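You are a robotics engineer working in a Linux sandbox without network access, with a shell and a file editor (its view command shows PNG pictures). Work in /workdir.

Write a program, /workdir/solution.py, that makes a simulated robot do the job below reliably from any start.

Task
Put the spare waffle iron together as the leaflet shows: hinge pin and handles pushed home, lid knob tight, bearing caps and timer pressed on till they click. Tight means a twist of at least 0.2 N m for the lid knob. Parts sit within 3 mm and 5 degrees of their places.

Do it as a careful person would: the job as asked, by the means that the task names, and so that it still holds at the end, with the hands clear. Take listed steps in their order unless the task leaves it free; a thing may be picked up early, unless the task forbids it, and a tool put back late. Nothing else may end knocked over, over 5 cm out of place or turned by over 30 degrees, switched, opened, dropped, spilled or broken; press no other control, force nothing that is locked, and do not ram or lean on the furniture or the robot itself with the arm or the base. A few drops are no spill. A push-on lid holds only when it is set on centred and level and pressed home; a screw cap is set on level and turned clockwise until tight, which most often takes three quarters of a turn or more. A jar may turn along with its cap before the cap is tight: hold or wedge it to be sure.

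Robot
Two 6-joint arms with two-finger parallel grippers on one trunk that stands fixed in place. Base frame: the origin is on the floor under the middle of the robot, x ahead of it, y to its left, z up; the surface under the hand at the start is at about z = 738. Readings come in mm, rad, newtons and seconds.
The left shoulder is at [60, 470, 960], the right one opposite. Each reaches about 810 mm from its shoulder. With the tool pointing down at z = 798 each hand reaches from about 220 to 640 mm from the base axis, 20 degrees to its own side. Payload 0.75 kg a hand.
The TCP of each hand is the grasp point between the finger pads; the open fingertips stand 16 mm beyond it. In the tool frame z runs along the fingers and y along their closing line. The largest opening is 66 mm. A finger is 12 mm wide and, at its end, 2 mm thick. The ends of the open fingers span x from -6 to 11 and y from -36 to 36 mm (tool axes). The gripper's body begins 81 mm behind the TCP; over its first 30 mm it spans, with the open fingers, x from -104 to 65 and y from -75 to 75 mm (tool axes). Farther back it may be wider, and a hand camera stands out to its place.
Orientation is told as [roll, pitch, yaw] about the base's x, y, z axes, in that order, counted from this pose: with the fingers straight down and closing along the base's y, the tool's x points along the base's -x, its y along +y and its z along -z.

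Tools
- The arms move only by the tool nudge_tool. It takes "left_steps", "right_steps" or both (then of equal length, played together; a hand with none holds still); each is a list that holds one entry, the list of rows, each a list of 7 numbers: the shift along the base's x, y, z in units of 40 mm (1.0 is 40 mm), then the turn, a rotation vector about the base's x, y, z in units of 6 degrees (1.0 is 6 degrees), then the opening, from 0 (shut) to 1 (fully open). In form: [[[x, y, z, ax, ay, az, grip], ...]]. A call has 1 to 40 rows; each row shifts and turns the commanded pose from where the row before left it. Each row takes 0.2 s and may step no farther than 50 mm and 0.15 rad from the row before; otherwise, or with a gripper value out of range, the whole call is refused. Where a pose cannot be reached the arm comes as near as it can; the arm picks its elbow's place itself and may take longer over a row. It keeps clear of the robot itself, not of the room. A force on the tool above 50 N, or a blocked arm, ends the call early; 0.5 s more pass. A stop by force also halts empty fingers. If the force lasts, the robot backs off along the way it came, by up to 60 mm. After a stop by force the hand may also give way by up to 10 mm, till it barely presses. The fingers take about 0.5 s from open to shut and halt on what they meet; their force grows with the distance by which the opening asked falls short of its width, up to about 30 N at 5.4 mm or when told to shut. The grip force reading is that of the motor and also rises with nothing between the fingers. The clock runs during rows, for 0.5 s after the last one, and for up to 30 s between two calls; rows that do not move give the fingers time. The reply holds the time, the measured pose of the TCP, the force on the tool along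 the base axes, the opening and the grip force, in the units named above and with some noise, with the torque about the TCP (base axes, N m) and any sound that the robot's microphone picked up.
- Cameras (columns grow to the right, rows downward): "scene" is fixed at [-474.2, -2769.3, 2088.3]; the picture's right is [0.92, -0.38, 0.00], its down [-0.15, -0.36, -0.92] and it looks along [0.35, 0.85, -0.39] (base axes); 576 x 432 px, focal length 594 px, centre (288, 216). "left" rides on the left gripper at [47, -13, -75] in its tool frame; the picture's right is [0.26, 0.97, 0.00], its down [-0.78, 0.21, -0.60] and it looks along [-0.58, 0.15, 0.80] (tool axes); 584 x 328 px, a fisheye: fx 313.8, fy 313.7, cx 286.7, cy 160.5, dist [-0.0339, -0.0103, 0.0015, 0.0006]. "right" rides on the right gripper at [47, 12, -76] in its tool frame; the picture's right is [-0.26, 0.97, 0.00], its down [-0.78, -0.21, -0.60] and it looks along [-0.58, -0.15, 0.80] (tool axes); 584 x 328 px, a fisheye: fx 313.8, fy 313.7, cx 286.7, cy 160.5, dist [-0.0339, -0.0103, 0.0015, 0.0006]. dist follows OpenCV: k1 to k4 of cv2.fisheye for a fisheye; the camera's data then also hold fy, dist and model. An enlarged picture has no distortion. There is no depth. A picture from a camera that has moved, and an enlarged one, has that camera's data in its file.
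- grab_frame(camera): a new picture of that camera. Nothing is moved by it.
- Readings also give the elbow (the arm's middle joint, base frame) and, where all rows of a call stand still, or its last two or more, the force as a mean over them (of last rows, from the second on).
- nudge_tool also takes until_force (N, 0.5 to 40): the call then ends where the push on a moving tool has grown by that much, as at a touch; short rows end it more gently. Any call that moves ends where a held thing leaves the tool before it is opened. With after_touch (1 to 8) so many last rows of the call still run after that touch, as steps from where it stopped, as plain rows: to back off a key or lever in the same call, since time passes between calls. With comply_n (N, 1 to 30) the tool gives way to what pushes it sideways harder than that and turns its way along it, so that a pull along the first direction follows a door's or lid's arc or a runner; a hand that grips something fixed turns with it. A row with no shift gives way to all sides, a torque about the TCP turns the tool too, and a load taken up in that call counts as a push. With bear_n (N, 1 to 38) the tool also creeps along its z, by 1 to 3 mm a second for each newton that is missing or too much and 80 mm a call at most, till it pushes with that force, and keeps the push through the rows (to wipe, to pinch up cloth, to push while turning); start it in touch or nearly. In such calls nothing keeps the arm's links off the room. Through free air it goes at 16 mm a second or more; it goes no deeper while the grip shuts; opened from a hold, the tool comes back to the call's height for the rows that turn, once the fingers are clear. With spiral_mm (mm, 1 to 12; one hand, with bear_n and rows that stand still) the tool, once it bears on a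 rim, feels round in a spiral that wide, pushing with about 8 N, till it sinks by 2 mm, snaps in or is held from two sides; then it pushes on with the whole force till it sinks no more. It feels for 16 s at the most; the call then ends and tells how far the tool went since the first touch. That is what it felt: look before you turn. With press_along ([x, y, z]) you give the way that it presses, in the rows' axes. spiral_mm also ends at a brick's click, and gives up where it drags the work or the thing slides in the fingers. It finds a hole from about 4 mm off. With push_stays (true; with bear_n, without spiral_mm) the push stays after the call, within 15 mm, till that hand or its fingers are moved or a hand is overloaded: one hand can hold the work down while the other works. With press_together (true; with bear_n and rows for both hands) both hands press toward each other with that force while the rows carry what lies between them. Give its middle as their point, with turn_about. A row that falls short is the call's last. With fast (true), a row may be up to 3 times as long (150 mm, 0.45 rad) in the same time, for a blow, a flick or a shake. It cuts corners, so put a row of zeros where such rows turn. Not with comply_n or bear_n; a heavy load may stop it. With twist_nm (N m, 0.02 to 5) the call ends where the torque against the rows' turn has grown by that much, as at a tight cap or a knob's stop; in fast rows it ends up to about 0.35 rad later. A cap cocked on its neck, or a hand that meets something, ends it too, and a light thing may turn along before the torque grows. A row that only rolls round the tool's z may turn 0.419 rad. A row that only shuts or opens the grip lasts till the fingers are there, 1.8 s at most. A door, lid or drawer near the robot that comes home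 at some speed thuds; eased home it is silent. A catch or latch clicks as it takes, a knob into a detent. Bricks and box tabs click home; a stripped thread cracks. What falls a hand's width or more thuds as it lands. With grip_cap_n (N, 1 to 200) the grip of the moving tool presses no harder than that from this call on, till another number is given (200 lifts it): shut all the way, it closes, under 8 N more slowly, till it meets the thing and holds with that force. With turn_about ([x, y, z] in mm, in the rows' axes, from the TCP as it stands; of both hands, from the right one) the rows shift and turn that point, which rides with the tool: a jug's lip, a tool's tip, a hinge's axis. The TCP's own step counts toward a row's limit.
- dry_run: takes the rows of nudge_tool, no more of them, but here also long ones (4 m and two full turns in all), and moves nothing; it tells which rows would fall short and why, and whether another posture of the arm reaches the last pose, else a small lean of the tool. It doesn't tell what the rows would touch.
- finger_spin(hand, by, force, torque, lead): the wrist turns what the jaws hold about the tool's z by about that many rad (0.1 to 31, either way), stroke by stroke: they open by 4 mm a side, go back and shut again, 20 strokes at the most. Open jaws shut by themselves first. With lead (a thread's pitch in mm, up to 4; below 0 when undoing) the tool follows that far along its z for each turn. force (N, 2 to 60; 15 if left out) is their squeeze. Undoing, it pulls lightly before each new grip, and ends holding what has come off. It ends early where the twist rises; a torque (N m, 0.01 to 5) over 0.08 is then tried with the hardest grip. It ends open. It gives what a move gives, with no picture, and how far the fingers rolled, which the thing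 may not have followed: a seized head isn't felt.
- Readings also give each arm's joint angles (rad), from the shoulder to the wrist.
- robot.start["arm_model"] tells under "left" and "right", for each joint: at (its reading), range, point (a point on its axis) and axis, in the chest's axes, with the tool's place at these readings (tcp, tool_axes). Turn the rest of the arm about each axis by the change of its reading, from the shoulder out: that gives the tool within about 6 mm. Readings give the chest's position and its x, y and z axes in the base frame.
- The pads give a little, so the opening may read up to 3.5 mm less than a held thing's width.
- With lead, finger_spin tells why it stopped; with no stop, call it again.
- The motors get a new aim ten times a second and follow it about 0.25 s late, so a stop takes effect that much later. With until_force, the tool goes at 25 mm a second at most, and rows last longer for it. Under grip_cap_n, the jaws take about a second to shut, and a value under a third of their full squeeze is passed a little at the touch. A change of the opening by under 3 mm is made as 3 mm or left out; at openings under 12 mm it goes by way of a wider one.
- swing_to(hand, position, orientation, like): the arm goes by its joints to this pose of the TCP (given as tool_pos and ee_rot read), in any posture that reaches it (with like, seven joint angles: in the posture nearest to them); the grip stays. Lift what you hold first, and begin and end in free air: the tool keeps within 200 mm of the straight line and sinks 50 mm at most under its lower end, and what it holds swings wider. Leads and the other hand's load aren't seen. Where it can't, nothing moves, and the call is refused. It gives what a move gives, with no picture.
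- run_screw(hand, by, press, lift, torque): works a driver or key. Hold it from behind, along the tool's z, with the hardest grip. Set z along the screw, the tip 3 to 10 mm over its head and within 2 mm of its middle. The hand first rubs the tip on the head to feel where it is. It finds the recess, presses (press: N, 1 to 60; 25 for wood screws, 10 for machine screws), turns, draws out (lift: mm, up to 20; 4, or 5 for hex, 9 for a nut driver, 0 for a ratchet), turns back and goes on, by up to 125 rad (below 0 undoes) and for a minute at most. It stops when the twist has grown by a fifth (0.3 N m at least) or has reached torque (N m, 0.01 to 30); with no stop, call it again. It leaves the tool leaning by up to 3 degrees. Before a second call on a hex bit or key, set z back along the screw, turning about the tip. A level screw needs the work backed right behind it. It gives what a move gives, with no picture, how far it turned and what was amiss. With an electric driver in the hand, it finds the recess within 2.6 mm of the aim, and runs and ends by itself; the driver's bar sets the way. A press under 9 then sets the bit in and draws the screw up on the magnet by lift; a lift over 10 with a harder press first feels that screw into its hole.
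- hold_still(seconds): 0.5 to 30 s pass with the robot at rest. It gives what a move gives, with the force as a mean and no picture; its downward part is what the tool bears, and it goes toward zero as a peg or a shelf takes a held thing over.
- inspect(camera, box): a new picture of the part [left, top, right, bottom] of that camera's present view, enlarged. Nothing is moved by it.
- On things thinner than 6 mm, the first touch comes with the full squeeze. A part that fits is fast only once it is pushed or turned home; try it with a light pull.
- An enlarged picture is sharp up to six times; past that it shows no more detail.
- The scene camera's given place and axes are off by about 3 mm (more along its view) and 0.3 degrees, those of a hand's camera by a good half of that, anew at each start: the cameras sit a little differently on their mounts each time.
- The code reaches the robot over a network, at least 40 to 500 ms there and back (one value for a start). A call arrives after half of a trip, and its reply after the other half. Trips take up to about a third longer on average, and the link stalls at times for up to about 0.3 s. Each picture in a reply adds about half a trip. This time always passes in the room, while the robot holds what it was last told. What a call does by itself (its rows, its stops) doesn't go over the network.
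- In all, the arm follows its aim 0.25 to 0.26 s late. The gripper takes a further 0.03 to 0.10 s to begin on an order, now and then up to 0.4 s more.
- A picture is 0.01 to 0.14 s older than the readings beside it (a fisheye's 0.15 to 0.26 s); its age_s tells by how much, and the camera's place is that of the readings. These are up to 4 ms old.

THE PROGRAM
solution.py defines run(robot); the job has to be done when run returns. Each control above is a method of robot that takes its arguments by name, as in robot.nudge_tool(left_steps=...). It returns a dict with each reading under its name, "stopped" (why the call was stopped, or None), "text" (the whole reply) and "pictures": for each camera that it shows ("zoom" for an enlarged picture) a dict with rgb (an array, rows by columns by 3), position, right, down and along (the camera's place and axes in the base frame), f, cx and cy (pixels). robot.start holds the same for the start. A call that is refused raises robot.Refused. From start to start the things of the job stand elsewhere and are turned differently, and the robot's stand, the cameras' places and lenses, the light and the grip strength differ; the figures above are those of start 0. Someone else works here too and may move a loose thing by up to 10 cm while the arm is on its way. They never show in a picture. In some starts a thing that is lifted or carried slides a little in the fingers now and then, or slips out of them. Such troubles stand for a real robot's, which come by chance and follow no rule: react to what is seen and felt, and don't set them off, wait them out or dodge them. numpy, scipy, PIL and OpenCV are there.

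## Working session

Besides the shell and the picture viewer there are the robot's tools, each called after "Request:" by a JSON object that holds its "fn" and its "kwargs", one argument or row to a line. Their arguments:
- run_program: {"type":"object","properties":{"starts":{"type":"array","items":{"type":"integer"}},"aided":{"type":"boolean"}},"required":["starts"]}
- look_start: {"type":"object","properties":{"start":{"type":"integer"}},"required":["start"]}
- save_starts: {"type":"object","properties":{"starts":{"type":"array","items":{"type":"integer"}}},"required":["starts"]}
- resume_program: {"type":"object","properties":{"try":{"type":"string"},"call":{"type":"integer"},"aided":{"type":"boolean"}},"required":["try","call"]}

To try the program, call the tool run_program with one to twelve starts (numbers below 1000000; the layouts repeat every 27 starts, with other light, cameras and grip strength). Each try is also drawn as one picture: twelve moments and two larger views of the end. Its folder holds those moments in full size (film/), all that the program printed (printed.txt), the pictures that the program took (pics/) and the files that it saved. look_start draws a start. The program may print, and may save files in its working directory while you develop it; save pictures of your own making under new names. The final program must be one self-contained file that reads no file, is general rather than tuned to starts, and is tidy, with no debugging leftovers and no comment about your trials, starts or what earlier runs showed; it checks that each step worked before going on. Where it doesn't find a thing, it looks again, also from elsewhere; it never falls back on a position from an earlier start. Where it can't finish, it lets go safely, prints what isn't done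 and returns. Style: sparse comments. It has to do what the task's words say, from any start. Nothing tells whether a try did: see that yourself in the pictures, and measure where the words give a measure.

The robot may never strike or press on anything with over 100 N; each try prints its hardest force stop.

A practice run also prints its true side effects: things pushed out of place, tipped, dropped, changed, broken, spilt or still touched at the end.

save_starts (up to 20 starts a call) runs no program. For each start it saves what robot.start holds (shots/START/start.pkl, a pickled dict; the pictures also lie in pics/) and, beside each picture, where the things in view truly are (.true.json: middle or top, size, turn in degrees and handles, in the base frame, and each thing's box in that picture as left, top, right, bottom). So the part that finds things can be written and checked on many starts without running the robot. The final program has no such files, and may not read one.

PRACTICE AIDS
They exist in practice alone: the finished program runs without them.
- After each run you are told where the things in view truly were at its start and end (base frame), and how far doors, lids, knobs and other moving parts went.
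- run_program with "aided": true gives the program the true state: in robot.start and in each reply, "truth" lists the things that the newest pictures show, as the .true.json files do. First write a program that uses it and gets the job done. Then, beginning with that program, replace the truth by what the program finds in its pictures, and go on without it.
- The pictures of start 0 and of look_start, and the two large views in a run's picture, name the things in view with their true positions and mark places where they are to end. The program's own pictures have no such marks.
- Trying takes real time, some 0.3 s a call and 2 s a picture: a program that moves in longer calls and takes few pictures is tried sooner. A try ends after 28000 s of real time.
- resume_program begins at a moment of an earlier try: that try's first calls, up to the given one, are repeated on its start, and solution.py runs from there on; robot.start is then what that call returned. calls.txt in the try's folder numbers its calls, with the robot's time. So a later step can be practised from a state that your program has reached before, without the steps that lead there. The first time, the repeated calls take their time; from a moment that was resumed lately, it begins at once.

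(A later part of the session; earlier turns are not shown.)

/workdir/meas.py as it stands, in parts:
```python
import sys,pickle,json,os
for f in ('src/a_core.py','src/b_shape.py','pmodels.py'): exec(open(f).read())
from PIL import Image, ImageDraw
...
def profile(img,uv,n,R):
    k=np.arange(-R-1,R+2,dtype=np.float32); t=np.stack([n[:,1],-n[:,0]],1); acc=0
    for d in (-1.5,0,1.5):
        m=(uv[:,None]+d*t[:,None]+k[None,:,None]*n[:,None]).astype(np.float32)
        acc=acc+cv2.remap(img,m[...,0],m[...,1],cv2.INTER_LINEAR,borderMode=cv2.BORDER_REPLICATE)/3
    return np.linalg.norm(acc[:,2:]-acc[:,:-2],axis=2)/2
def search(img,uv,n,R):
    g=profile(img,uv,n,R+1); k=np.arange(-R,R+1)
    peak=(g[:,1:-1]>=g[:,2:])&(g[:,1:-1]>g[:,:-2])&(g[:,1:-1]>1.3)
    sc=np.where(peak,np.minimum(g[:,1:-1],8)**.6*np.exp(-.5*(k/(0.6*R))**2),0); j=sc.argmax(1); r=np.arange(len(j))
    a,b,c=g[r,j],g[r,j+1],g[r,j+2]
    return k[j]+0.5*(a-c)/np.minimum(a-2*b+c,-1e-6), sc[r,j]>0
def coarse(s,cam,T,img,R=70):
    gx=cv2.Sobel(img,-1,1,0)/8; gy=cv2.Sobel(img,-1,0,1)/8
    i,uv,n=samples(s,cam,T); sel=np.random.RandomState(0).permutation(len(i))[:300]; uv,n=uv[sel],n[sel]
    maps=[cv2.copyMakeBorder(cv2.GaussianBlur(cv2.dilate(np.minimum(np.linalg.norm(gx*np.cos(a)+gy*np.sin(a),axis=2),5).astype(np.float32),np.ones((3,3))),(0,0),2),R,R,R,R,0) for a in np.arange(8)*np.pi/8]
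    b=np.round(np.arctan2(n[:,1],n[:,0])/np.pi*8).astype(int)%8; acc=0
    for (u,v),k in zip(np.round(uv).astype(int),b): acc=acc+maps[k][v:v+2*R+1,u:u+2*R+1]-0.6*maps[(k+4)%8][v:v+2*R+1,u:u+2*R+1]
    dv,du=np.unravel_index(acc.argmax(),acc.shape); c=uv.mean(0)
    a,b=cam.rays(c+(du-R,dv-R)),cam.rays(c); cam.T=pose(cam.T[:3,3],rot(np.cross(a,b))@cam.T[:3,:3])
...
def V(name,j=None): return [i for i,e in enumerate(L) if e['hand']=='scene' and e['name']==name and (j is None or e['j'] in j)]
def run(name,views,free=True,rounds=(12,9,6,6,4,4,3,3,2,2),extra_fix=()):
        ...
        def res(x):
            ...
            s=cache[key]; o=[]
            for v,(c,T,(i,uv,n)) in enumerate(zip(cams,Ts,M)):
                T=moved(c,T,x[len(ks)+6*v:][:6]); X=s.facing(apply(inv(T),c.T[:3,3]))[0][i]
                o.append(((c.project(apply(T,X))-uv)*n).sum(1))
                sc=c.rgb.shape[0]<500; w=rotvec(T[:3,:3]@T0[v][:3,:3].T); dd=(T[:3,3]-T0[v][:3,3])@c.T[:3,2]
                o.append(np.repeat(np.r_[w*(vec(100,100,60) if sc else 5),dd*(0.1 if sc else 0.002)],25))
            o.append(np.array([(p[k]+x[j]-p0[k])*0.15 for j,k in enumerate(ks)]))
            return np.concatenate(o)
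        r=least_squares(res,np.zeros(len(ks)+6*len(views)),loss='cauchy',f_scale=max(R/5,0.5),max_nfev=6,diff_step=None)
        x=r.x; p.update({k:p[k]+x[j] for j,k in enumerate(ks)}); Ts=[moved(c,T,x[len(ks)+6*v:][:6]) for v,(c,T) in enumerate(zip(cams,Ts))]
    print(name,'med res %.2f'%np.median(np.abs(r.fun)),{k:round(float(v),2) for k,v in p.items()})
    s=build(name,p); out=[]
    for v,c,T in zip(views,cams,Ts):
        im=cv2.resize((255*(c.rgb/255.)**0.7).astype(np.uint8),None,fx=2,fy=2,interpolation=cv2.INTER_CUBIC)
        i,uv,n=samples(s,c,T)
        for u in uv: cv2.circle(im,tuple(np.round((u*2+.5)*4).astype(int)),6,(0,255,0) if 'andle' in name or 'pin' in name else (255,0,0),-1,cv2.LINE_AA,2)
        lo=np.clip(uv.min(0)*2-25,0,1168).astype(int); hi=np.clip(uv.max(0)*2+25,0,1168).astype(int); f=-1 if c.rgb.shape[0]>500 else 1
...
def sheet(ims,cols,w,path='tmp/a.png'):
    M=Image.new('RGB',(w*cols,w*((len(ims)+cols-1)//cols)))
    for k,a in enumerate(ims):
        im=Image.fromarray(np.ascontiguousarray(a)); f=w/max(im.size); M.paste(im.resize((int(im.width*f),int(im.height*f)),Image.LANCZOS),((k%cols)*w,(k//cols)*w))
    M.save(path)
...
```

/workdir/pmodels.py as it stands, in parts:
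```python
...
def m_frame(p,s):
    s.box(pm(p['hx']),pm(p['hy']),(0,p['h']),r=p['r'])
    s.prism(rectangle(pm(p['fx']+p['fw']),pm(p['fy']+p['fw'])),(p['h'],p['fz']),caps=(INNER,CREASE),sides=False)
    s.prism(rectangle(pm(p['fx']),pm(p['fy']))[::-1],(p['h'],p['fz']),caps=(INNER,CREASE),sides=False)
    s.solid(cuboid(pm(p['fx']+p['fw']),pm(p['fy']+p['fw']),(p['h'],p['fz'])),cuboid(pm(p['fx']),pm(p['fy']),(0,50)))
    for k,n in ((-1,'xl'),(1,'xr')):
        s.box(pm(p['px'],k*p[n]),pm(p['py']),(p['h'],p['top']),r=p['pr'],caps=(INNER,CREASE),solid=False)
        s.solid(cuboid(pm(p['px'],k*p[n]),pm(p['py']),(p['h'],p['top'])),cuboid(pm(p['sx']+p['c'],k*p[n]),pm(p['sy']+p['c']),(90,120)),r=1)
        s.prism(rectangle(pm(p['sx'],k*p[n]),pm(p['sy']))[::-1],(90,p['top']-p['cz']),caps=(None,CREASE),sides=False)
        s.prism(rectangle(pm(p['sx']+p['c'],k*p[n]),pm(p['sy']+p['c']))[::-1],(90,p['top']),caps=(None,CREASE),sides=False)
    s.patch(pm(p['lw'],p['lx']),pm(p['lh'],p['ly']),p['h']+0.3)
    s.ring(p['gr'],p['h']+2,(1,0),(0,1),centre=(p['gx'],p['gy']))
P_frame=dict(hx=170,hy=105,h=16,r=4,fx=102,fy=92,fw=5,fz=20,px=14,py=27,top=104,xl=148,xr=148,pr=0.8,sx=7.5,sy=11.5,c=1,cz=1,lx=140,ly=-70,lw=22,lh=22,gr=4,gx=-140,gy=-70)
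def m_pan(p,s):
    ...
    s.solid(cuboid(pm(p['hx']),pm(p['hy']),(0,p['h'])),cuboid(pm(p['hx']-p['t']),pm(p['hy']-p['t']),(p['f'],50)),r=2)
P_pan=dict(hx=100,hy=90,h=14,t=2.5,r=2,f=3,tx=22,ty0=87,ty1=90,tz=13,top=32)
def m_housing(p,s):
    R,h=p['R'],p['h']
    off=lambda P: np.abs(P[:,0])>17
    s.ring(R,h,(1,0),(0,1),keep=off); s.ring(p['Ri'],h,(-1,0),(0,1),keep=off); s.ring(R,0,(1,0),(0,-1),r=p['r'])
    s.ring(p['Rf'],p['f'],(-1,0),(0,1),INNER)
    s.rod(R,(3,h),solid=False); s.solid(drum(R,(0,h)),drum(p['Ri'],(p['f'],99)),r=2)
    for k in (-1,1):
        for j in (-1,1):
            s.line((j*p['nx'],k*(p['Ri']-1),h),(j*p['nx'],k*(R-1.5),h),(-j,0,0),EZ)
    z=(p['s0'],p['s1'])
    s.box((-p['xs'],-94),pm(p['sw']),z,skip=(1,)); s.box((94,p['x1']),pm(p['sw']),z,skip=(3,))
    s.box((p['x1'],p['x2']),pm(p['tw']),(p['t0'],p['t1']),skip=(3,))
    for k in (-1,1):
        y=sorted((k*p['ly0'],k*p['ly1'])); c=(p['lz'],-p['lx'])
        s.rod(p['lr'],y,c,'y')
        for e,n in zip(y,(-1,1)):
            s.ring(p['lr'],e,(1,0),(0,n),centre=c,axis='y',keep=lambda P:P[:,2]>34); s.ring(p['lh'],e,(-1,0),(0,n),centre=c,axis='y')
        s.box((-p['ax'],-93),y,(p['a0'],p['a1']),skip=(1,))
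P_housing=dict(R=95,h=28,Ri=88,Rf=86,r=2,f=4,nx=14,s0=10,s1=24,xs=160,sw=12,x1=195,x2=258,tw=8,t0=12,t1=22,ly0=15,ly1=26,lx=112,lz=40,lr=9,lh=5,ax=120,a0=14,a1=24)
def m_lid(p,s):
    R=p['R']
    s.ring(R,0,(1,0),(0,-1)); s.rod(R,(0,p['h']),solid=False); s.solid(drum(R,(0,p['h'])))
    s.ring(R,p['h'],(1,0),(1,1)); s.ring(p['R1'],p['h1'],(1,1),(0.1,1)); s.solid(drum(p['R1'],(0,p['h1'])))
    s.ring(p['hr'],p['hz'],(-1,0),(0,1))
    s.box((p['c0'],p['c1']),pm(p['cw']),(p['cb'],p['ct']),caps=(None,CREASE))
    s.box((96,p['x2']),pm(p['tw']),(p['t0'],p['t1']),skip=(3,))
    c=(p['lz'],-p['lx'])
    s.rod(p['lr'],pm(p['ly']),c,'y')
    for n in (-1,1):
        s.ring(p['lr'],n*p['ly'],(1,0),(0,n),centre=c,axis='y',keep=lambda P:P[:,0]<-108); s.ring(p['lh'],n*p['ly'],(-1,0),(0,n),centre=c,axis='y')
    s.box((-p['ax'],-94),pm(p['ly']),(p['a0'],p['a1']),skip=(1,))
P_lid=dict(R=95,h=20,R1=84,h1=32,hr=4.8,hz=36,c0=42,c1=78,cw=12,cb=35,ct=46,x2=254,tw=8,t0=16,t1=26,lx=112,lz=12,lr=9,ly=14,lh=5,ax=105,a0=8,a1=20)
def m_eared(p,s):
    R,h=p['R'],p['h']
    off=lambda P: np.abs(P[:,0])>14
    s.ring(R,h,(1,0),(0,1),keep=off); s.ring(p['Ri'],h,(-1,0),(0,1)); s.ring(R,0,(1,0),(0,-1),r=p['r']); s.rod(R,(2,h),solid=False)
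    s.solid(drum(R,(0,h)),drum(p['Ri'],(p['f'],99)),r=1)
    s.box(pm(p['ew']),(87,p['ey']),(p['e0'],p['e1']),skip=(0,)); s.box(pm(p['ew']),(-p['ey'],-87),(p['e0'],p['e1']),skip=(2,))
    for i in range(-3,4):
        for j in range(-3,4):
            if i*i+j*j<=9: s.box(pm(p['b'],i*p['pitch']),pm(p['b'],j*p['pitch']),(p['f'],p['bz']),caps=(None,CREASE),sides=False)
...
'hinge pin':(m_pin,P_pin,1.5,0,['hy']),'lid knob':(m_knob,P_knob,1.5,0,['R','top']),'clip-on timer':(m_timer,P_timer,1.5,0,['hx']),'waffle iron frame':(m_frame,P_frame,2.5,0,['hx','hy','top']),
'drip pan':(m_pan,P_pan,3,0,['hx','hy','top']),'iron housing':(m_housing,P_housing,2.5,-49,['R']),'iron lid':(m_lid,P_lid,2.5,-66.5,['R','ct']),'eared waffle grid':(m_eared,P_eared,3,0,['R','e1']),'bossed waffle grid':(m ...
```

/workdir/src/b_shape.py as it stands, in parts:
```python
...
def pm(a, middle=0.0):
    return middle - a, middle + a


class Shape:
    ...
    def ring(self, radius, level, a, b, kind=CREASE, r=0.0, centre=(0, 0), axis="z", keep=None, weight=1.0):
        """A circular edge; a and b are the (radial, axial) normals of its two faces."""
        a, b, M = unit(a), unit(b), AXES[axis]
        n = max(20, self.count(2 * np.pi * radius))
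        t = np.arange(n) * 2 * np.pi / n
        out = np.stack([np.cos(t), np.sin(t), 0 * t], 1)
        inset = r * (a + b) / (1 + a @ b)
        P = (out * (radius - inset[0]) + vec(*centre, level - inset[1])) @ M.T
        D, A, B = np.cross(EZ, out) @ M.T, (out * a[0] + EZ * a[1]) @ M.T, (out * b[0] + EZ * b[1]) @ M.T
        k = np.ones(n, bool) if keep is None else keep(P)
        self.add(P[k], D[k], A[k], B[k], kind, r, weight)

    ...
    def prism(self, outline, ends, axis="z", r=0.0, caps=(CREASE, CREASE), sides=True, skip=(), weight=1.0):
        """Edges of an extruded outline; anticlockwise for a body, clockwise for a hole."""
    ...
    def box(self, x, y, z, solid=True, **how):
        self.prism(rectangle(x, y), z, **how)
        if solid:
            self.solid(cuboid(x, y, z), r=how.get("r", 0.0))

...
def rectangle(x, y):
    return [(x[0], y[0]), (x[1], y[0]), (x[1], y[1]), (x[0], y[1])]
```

View /workdir/tmp/a.png

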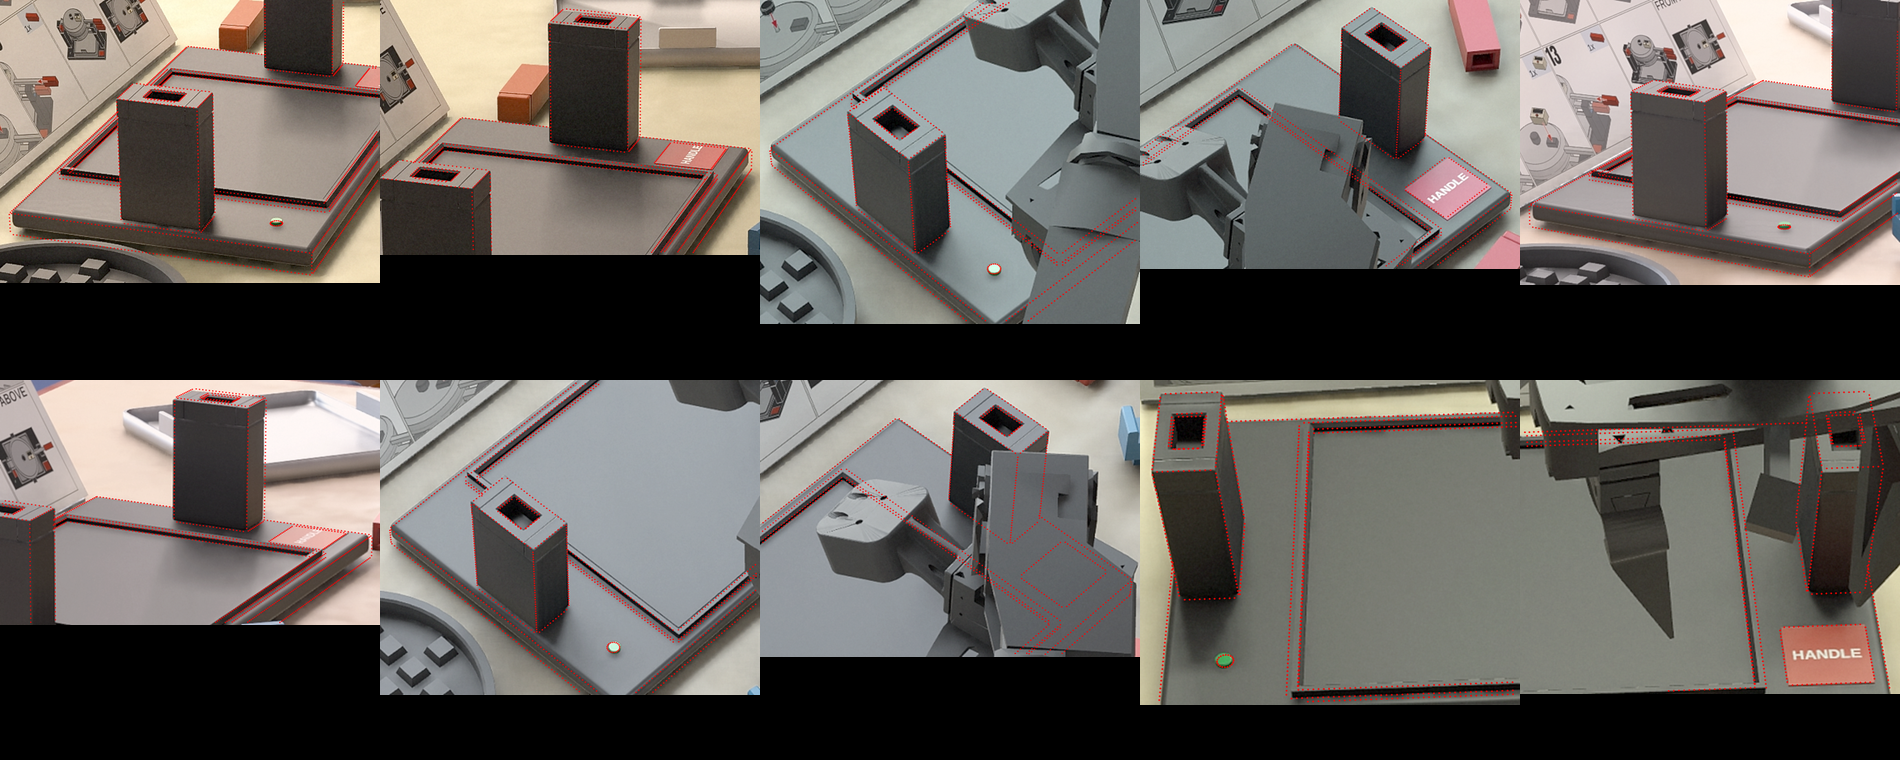

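```bash
cd /workdir; python3 - <<'EOF'
s=open('meas.py').read()
s=s.replace("        r=least_squares(res,np.zeros(len(ks)+6*len(views)),loss='cauchy',f_scale=max(R/5,0.5),max_nfev=6,diff_step=None)",
"""        nk=len(ks); sizes=[len(m[0])+100 for m in M]; ed=np.r_[0,np.cumsum(sizes)]
        def jac(x):
            r0=res(x); J=np.zeros((len(r0),len(x)))
            for j in range(nk):
                y=x.copy(); y[j]+=1e-3; J[:,j]=(res(y)-r0)/1e-3
            for j in range(6):
                y=x.copy(); y[nk+j::6]+=1e-3; dr=(res(y)-r0)/1e-3
                for v in range(len(views)): J[ed[v]:ed[v+1],nk+6*v+j]=dr[ed[v]:ed[v+1]]
            return J
        x=np.zeros(nk+6*len(views))
        for _ in range(2):
            J=jac(x)
            r0=res(x); dx=x*0
            for _ in range(6):
                w=1/(1+((r0+J@dx)/max(R/4,0.5))**2); dx=-np.linalg.solve((J.T*w)@J+1e-6*np.eye(len(x)),(J.T*w)@r0)
            x=x+dx
        class r: pass
        r.x=x; r.fun=res(x)""")
open('meas.py','w').write(s)
s=open('pmodels.py').read()
s=s.replace("h=16,r=4,fx=102,fy=92,fw=5,fz=20,px=14,py=27,top=104,xl=148,xr=148,","h=14,r=3,fx=101,fy=91,fw=5,fz=18,px=14,py=27,top=104,xl=150,xr=150,z0=0,").replace("s.box(pm(p['hx']),pm(p['hy']),(0,p['h']),r=p['r'])\n    s.prism(rectangle(pm(p['fx']+","s.box(pm(p['hx']),pm(p['hy']),(p['z0'],p['h']),r=p['r'])\n    s.prism(rectangle(pm(p['fx']+").replace("lw=22,lh=22,gr=4","lw=21,lh=20,gr=4").replace("sx=7.5,sy=11.5,c=1,cz=1","sx=7,sy=11,c=1.2,cz=1.2")
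s=s.replace("P_pan=dict(hx=100,hy=90,h=14,t=2.5,r=2,f=3,tx=22,ty0=87,ty1=90,tz=13,top=32)","P_pan=dict(hx=100,hy=90,h=16,t=2.5,r=3,f=2,tx=25,ty0=87,ty1=90,tz=16,top=32)")
open('pmodels.py','w').write(s)
EOF
cat > m2.py <<'EOF'
from meas import *
RR=(10,8,8,8,6,6,4,4,3,3,2,2)
v=[52,53,62,63,72,73,82,92,18,19,20,21,22,23]
ims=run('waffle iron frame',v,rounds=(16,16,12)+RR,extra_fix=('c','cz','pr','gr'))
ims=[ims[0],ims[6]]+ims[8:]
ims+=run('drip pan',V('drip pan')+[24,25,26],rounds=(12,)+RR)
sheet(ims,4,420)
EOF
time python3 m2.py
```

```text
waffle iron frame med res 0.43 {'hx': 170.0, 'hy': 105.0, 'h': 16.95, 'r': 2.23, 'fx': 101.96, 'fy': 92.6, 'fw': 2.76, 'fz': 19.83, 'px': 14.8, 'py': 27.81, 'top': 104.0, 'xl': 150.39, 'xr': 151.3, 'z0': 2.53, 'pr': 0.8, 'sx': 7.17, 'sy': 11.07, 'c': 1.2, 'cz': 1.2, 'lx': 141.24, 'ly': -71.7, 'lw': 21.66, 'lh': 20.1, 'gr': 4.0, 'gx': -143.77, 'gy': -73.73}
drip pan med res 0.27 {'hx': 100.0, 'hy': 90.0, 'h': 15.96, 't': 0.04, 'r': -1.01, 'f': 2.11, 'tx': 22.55, 'ty0': 88.33, 'ty1': 92.23, 'tz': 17.39, 'top': 32.0}
real	0m16.967s
user	0m23.096s
sys	0m0.420s
```

View /workdir/tmp/a.png

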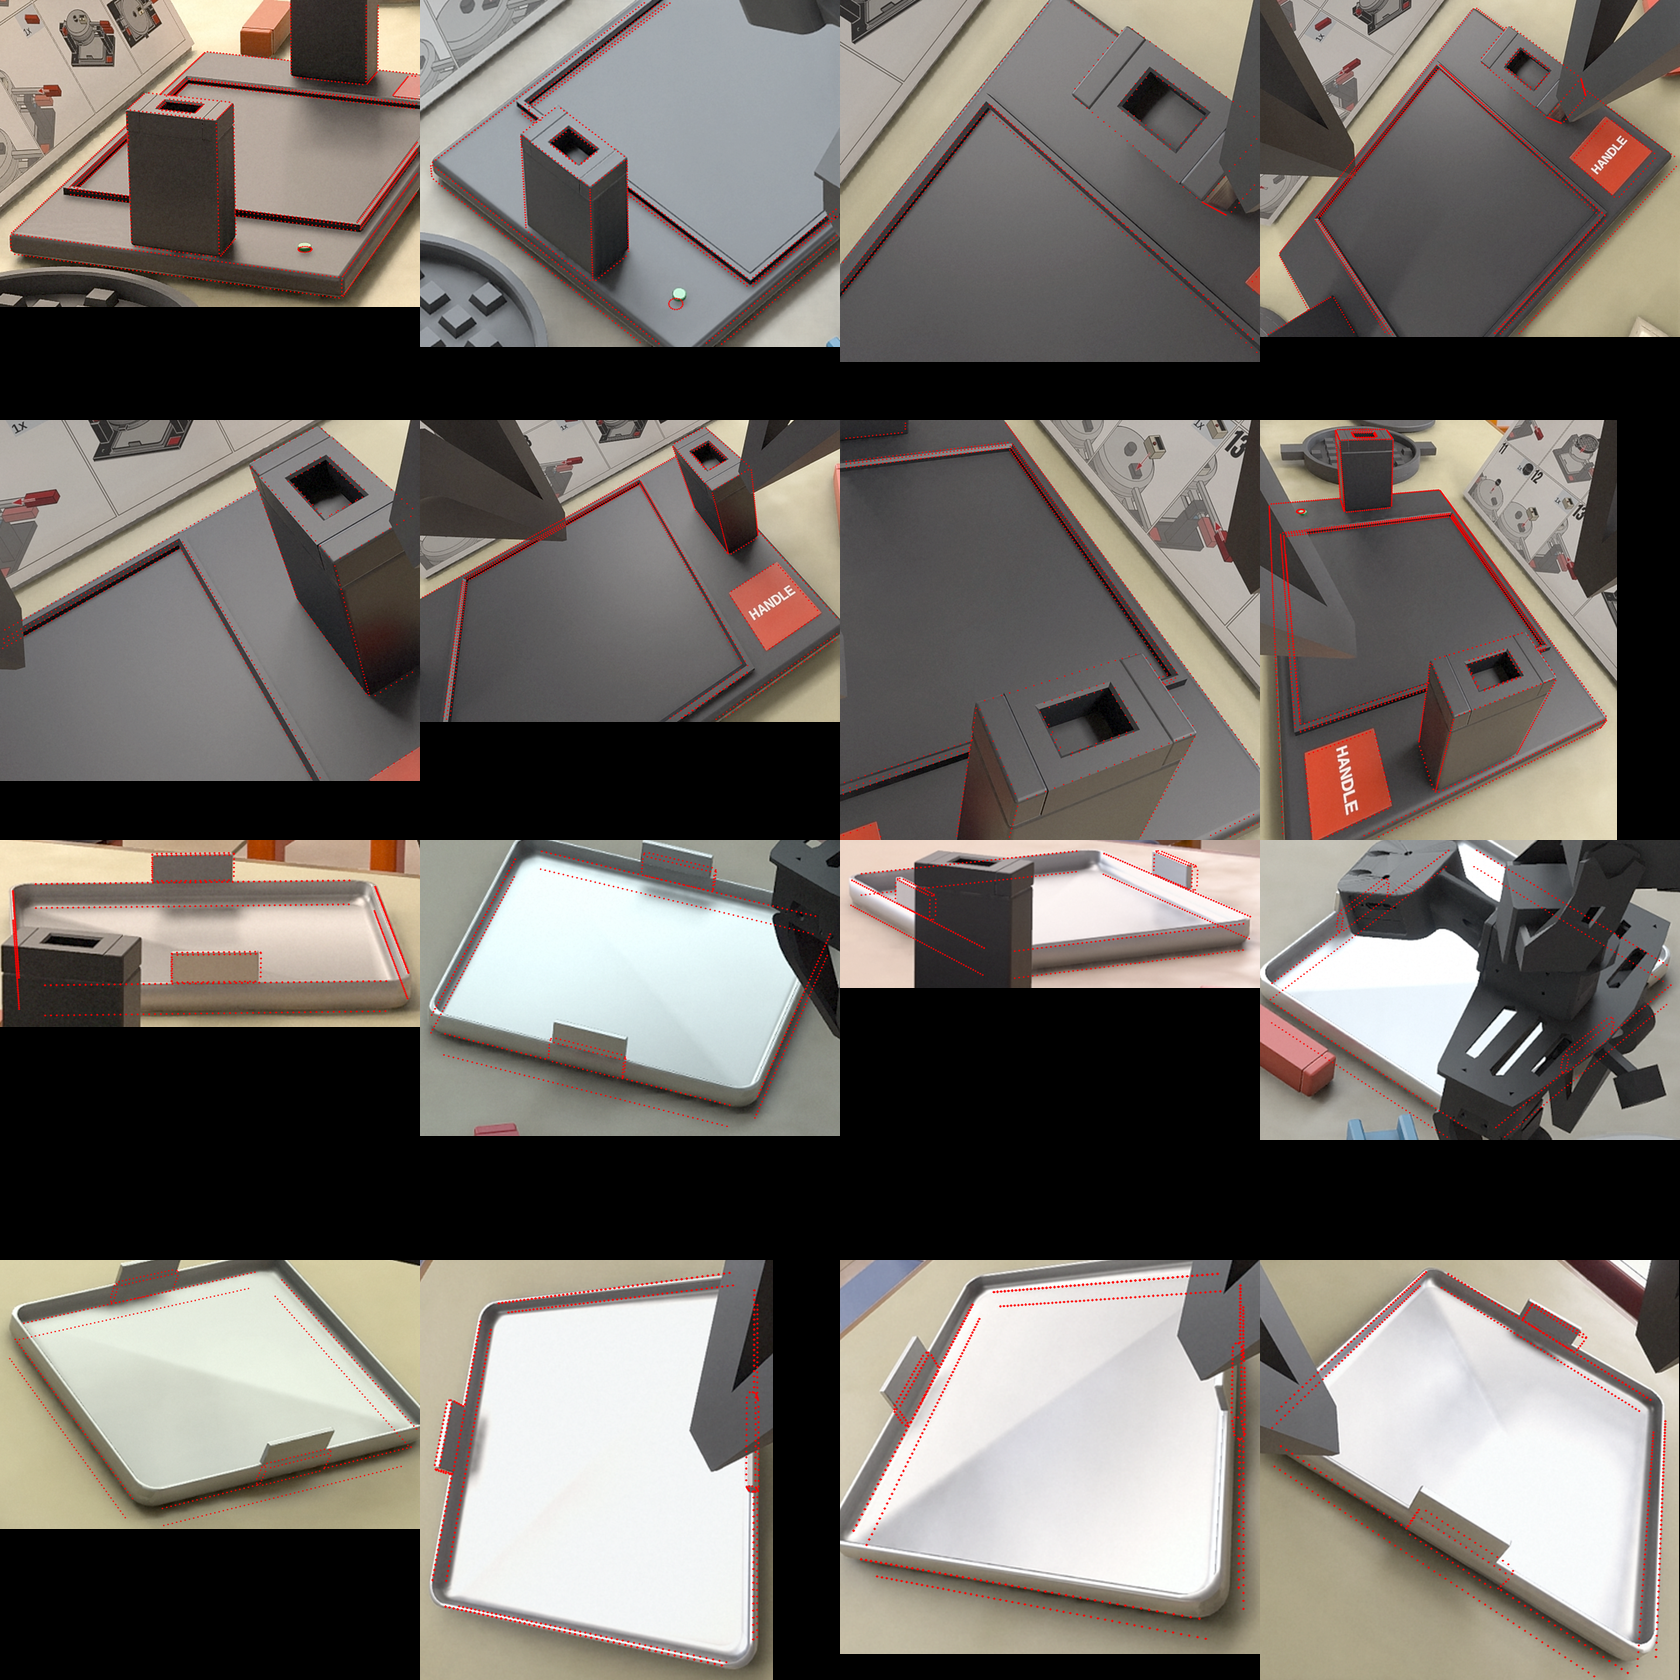

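```bash
cd /workdir; python3 - <<'EOF'
s=open('meas.py').read()
s=s.replace("""    g=profile(img,uv,n,R+1); k=np.arange(-R,R+1)
    peak=(g[:,1:-1]>=g[:,2:])&(g[:,1:-1]>g[:,:-2])&(g[:,1:-1]>1.3)
    sc=np.where(peak,np.minimum(g[:,1:-1],8)**.6""","""    g=profile(img,uv,n,R+5); k=np.arange(-R,R+1); h=g[:,5:-5]-np.maximum(np.minimum(g[:,2:-8],g[:,1:-9]),np.minimum(g[:,8:-2],g[:,9:-1])); g=g[:,4:-4]
    peak=(g[:,1:-1]>=g[:,2:])&(g[:,1:-1]>g[:,:-2])&(h>0.7)&(h>0.3*g[:,1:-1])
    sc=np.where(peak,np.clip(h,0,8)**.6""")
s=s.replace("    maps=[cv2.copyMakeBorder(cv2.GaussianBlur(cv2.dilate(np.minimum(np.linalg.norm(gx*np.cos(a)+gy*np.sin(a),axis=2),5)","    hx,hy=cv2.GaussianBlur(gx,(0,0),3),cv2.GaussianBlur(gy,(0,0),3)\n    maps=[cv2.copyMakeBorder(cv2.GaussianBlur(cv2.dilate(np.clip(np.linalg.norm(gx*np.cos(a)+gy*np.sin(a),axis=2)-1.2*np.linalg.norm(hx*np.cos(a)+hy*np.sin(a),axis=2),0,3)")
open('meas.py','w').write(s)
s=open('pmodels.py').read()
s=s.replace("h=14,r=3,fx=101,fy=91,fw=5,fz=18,px=14,py=27,top=104,xl=150,xr=150,z0=0,","h=16,r=3,fx=101.5,fy=91.5,fw=4,fz=20,px=15,py=28,top=104,xl=150,xr=150,z0=2,").replace("lx=140,ly=-70,lw=21,lh=20","lx=140,ly=-70,lw=22,lh=20")
s=s.replace("h=16,t=2.5,r=3,f=2,tx=25,ty0=87,ty1=90,tz=16,top=32","h=17,t=2,r=3,f=2,tx=22,ty0=87,ty1=90,tz=17,top=32")
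open('pmodels.py','w').write(s)
EOF
cat > m2.py <<'EOF'
from meas import *
RR=(10,8,8,8,6,6,4,4,3,3,2,2)
v=[52,53,62,63,72,73,92,18,19,20,21,22,23]
run('waffle iron frame',v,rounds=(16,16,12)+RR,extra_fix=('c','cz','pr','gr','xl','xr'))
ims=run('drip pan',[55,65,95,24,25,26],rounds=(12,)+RR)[1:]
v=V('iron housing');print(v)
ims+=run('iron housing',v[:8]+[36,39,42],rounds=(14,14,14,12,12)+RR)
sheet(ims,4,440)
EOF
time python3 m2.py
```

```text
waffle iron frame med res 0.38 {'hx': 170.0, 'hy': 105.0, 'h': 18.29, 'r': 5.15, 'fx': 100.73, 'fy': 90.61, 'fw': 2.9, 'fz': 19.41, 'px': 14.94, 'py': 27.59, 'top': 104.0, 'xl': 150.0, 'xr': 150.0, 'z0': 2.54, 'pr': 0.8, 'sx': 7.12, 'sy': 11.04, 'c': 1.2, 'cz': 1.2, 'lx': 140.27, 'ly': -71.75, 'lw': 21.84, 'lh': 19.83, 'gr': 4.0, 'gx': -140.24, 'gy': -72.85}
drip pan med res 0.18 {'hx': 100.0, 'hy': 90.0, 'h': 16.34, 't': 0.01, 'r': 4.03, 'f': 3.44, 'tx': 22.21, 'ty0': 89.84, 'ty1': 89.88, 'tz': 16.35, 'top': 32.0}
[56, 57, 66, 67, 76, 77, 86, 87, 96, 97]Traceback (most recent call last):
  File "/workdir/m2.py", line 7, in <module>
    ims+=run('iron housing',v[:8]+[36,39,42],rounds=(14,14,14,12,12)+RR)
         ~~~^^^^^^^^^^^^^^^^^^^^^^^^^^^^^^^^^^^^^^^^^^^^^^^^^^^^^^^^^^^^
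  File "/workdir/meas.py", line 93, in run
    J=jac(x)
  File "/workdir/meas.py", line 84, in jac
    r0=res(x); J=np.zeros((len(r0),len(x)))
  File "/workdir/meas.py", line 76, in res
    T=moved(c,T,x[len(ks)+6*v:][:6]); X=s.facing(apply(inv(T),c.T[:3,3]))[0][i]
                                        ~~~~~~~~~~~~~~~~~~~~~~~~~~~~~~~~~~~~^^^
IndexError: index 1623 is out of bounds for axis 0 with size 1623

real	0m15.342s
user	0m20.792s
sys	0m0.520s
```

View /workdir/tmp/a.png

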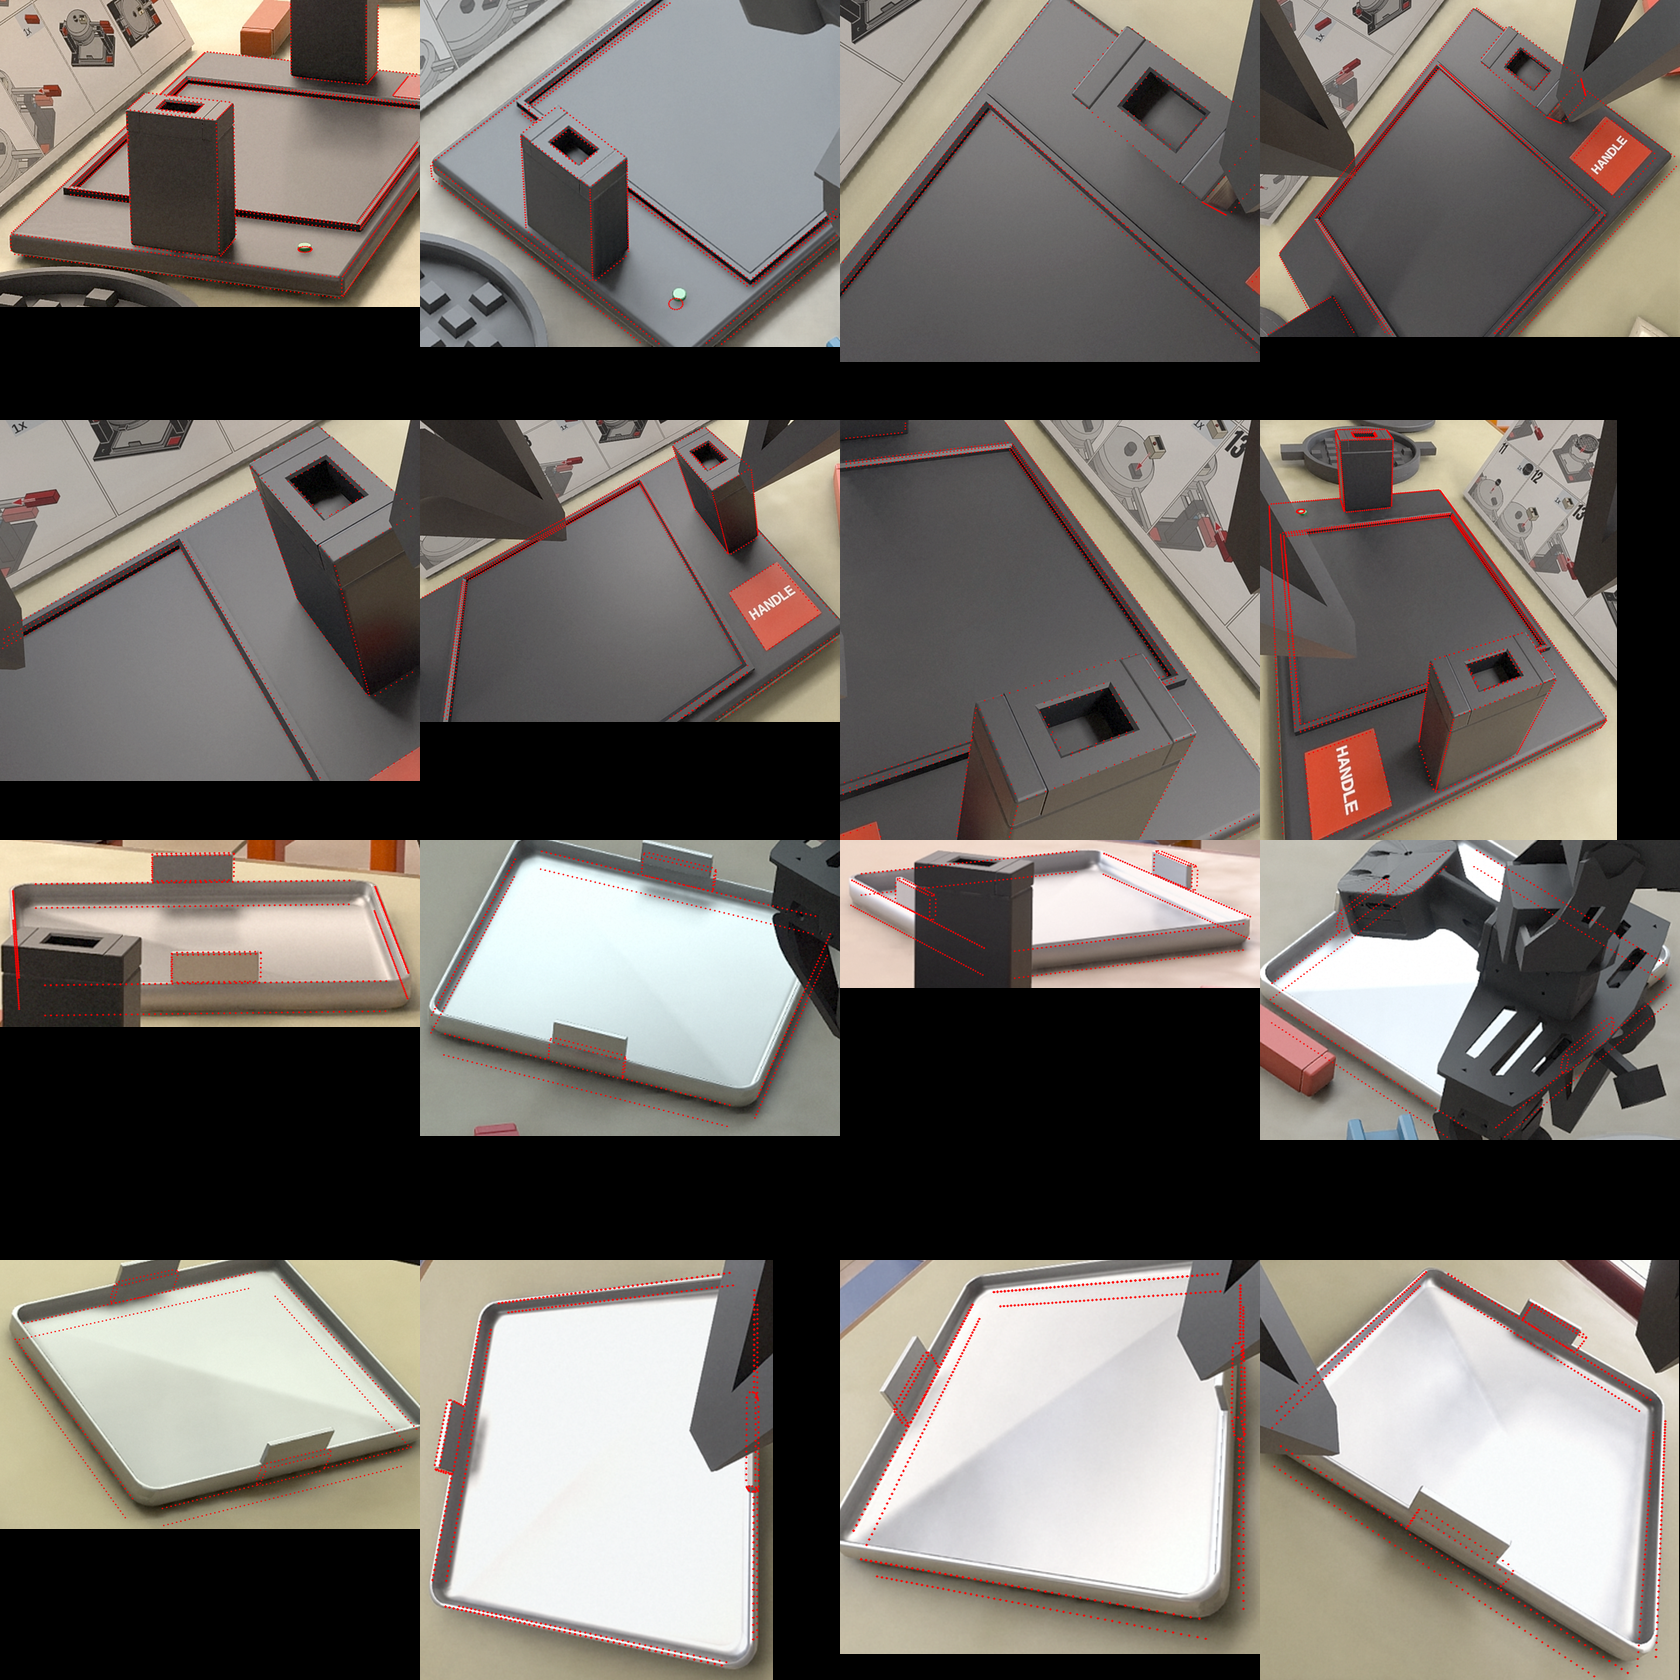

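```bash
cd /workdir; rm -f tmp/a.png; sed -i 's/else keep(P)/else keep(out @ M.T)/' src/b_shape.py; python3 - <<'EOF'
s=open('pmodels.py').read()
s=s.replace("np.abs(P[:,0])>17","np.abs(P[:,0])>0.19").replace("P[:,2]>34","P[:,2]>-0.6").replace("P[:,0]<-108","P[:,0]<0.5").replace("np.abs(P[:,0])>14","np.abs(P[:,0])>0.16")
s=s.replace("xs=160,sw=12,x1=195,x2=258,tw=8,t0=12,t1=22","xs=164,sw=11,x1=195,x2=254,tw=7.5,t0=12,t1=22").replace("2.5,-49,['R']","2.5,-45,['R']")
open('pmodels.py','w').write(s)
EOF
cat > m2.py <<'EOF'
from meas import *
RR=(10,8,8,8,6,6,4,4,3,3,2,2)
v=V('iron housing');print(v)
ims=run('iron housing',v[:8]+[36,39,42,43],rounds=(14,14,14,12,12)+RR)
sheet(ims,4,460)
EOF
time python3 m2.py
```

```text
[56, 57, 66, 67, 76, 77, 86, 87, 96, 97]
iron housing med res 0.16 {'R': 95.0, 'h': 22.5, 'Ri': 89.85, 'Rf': 89.08, 'r': 1.52, 'f': 2.95, 'nx': 15.67, 's0': 11.95, 's1': 22.58, 'xs': 168.01, 'sw': 11.15, 'x1': 190.12, 'x2': 258.95, 'tw': 7.14, 't0': 11.91, 't1': 21.52, 'ly0': 16.13, 'ly1': 25.88, 'lx': 115.87, 'lz': 36.43, 'lr': 8.87, 'lh': 8.76, 'ax': 121.74, 'a0': 15.04, 'a1': 22.7}
real	0m13.014s
user	0m16.949s
sys	0m0.382s
```

View /workdir/tmp/a.png

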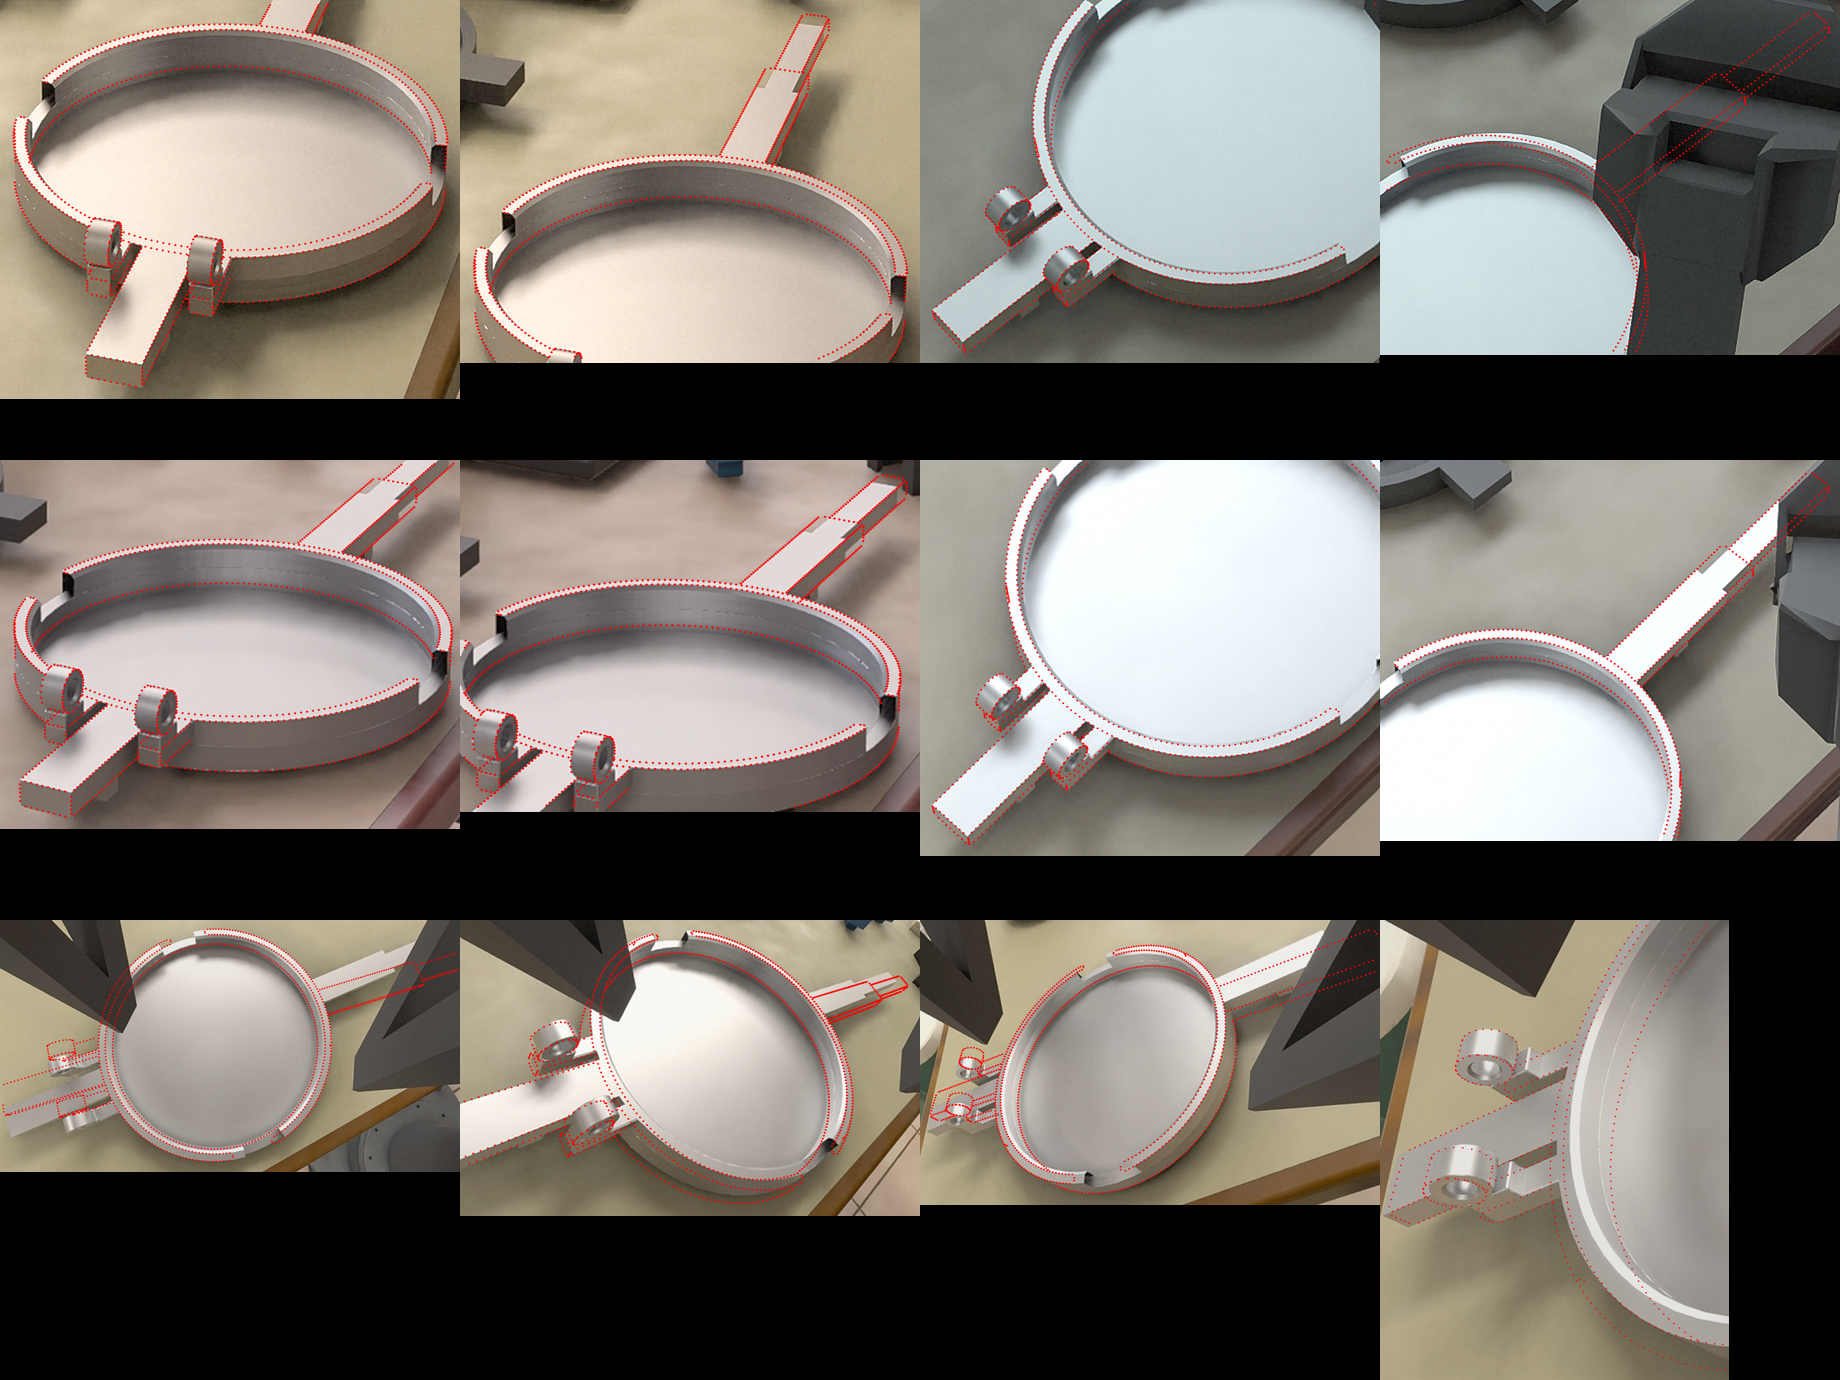

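```bash
cd /workdir; rm -f tmp/a.png; python3 - <<'EOF'
s=open('pmodels.py').read()
s=s.replace("x2=254,tw=8,t0=16,t1=26,lx=112,lz=12,lr=9,ly=14,lh=5,ax=105,a0=8,a1=20","x2=250,tw=7.5,t0=16,t1=26,lx=116,lz=14,lr=9,ly=15,lh=5,ax=108,a0=12,a1=22").replace("2.5,-66.5,","2.5,-62.5,")
open('pmodels.py','w').write(s)
EOF
cat > m2.py <<'EOF'
from meas import *
RR=(10,8,8,8,6,6,4,4,3,3,2,2)
v=V('iron lid');print(v)
ims=run('iron lid',v,rounds=(14,14,14,12,12)+RR)
ims+=run('eared waffle grid',V('eared waffle grid')+[45,46,47],rounds=(12,)+RR)[::3]
ims+=run('bossed waffle grid',V('bossed waffle grid')+[48,50],rounds=(12,)+RR)[::3]
sheet(ims,4,440)
EOF
time python3 m2.py
```

```text
[58, 59, 68, 69, 78, 79, 88, 89, 98, 99]
iron lid med res 0.15 {'R': 95.0, 'h': 24.68, 'R1': 83.88, 'h1': 34.4, 'hr': 4.54, 'hz': 34.8, 'c0': 40.5, 'c1': 74.88, 'cw': 11.28, 'cb': 35.0, 'ct': 46.0, 'x2': 247.07, 'tw': 7.11, 't0': 17.1, 't1': 26.81, 'lx': 113.66, 'lz': 13.59, 'lr': 4.57, 'ly': 15.08, 'lh': 7.23, 'ax': 110.67, 'a0': 19.54, 'a1': 19.52}
eared waffle grid med res 0.13 {'R': 87.0, 'h': 25.05, 'Ri': 81.14, 'r': 1.77, 'f': 10.0, 'ew': 14.04, 'ey': 114.98, 'e0': 13.21, 'e1': 25.0, 'b': 6.15, 'pitch': 23.0, 'bz': 18.06}
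bossed waffle grid med res 0.17 {'R': 87.0, 'h': 13.86, 'z0': 5.35, 'r': 0.15, 'br': 10.82, 'bz': 36.66, 'sr': 3.2, 'top': 57.0}
real	0m15.966s
user	0m23.065s
sys	0m0.550s
```

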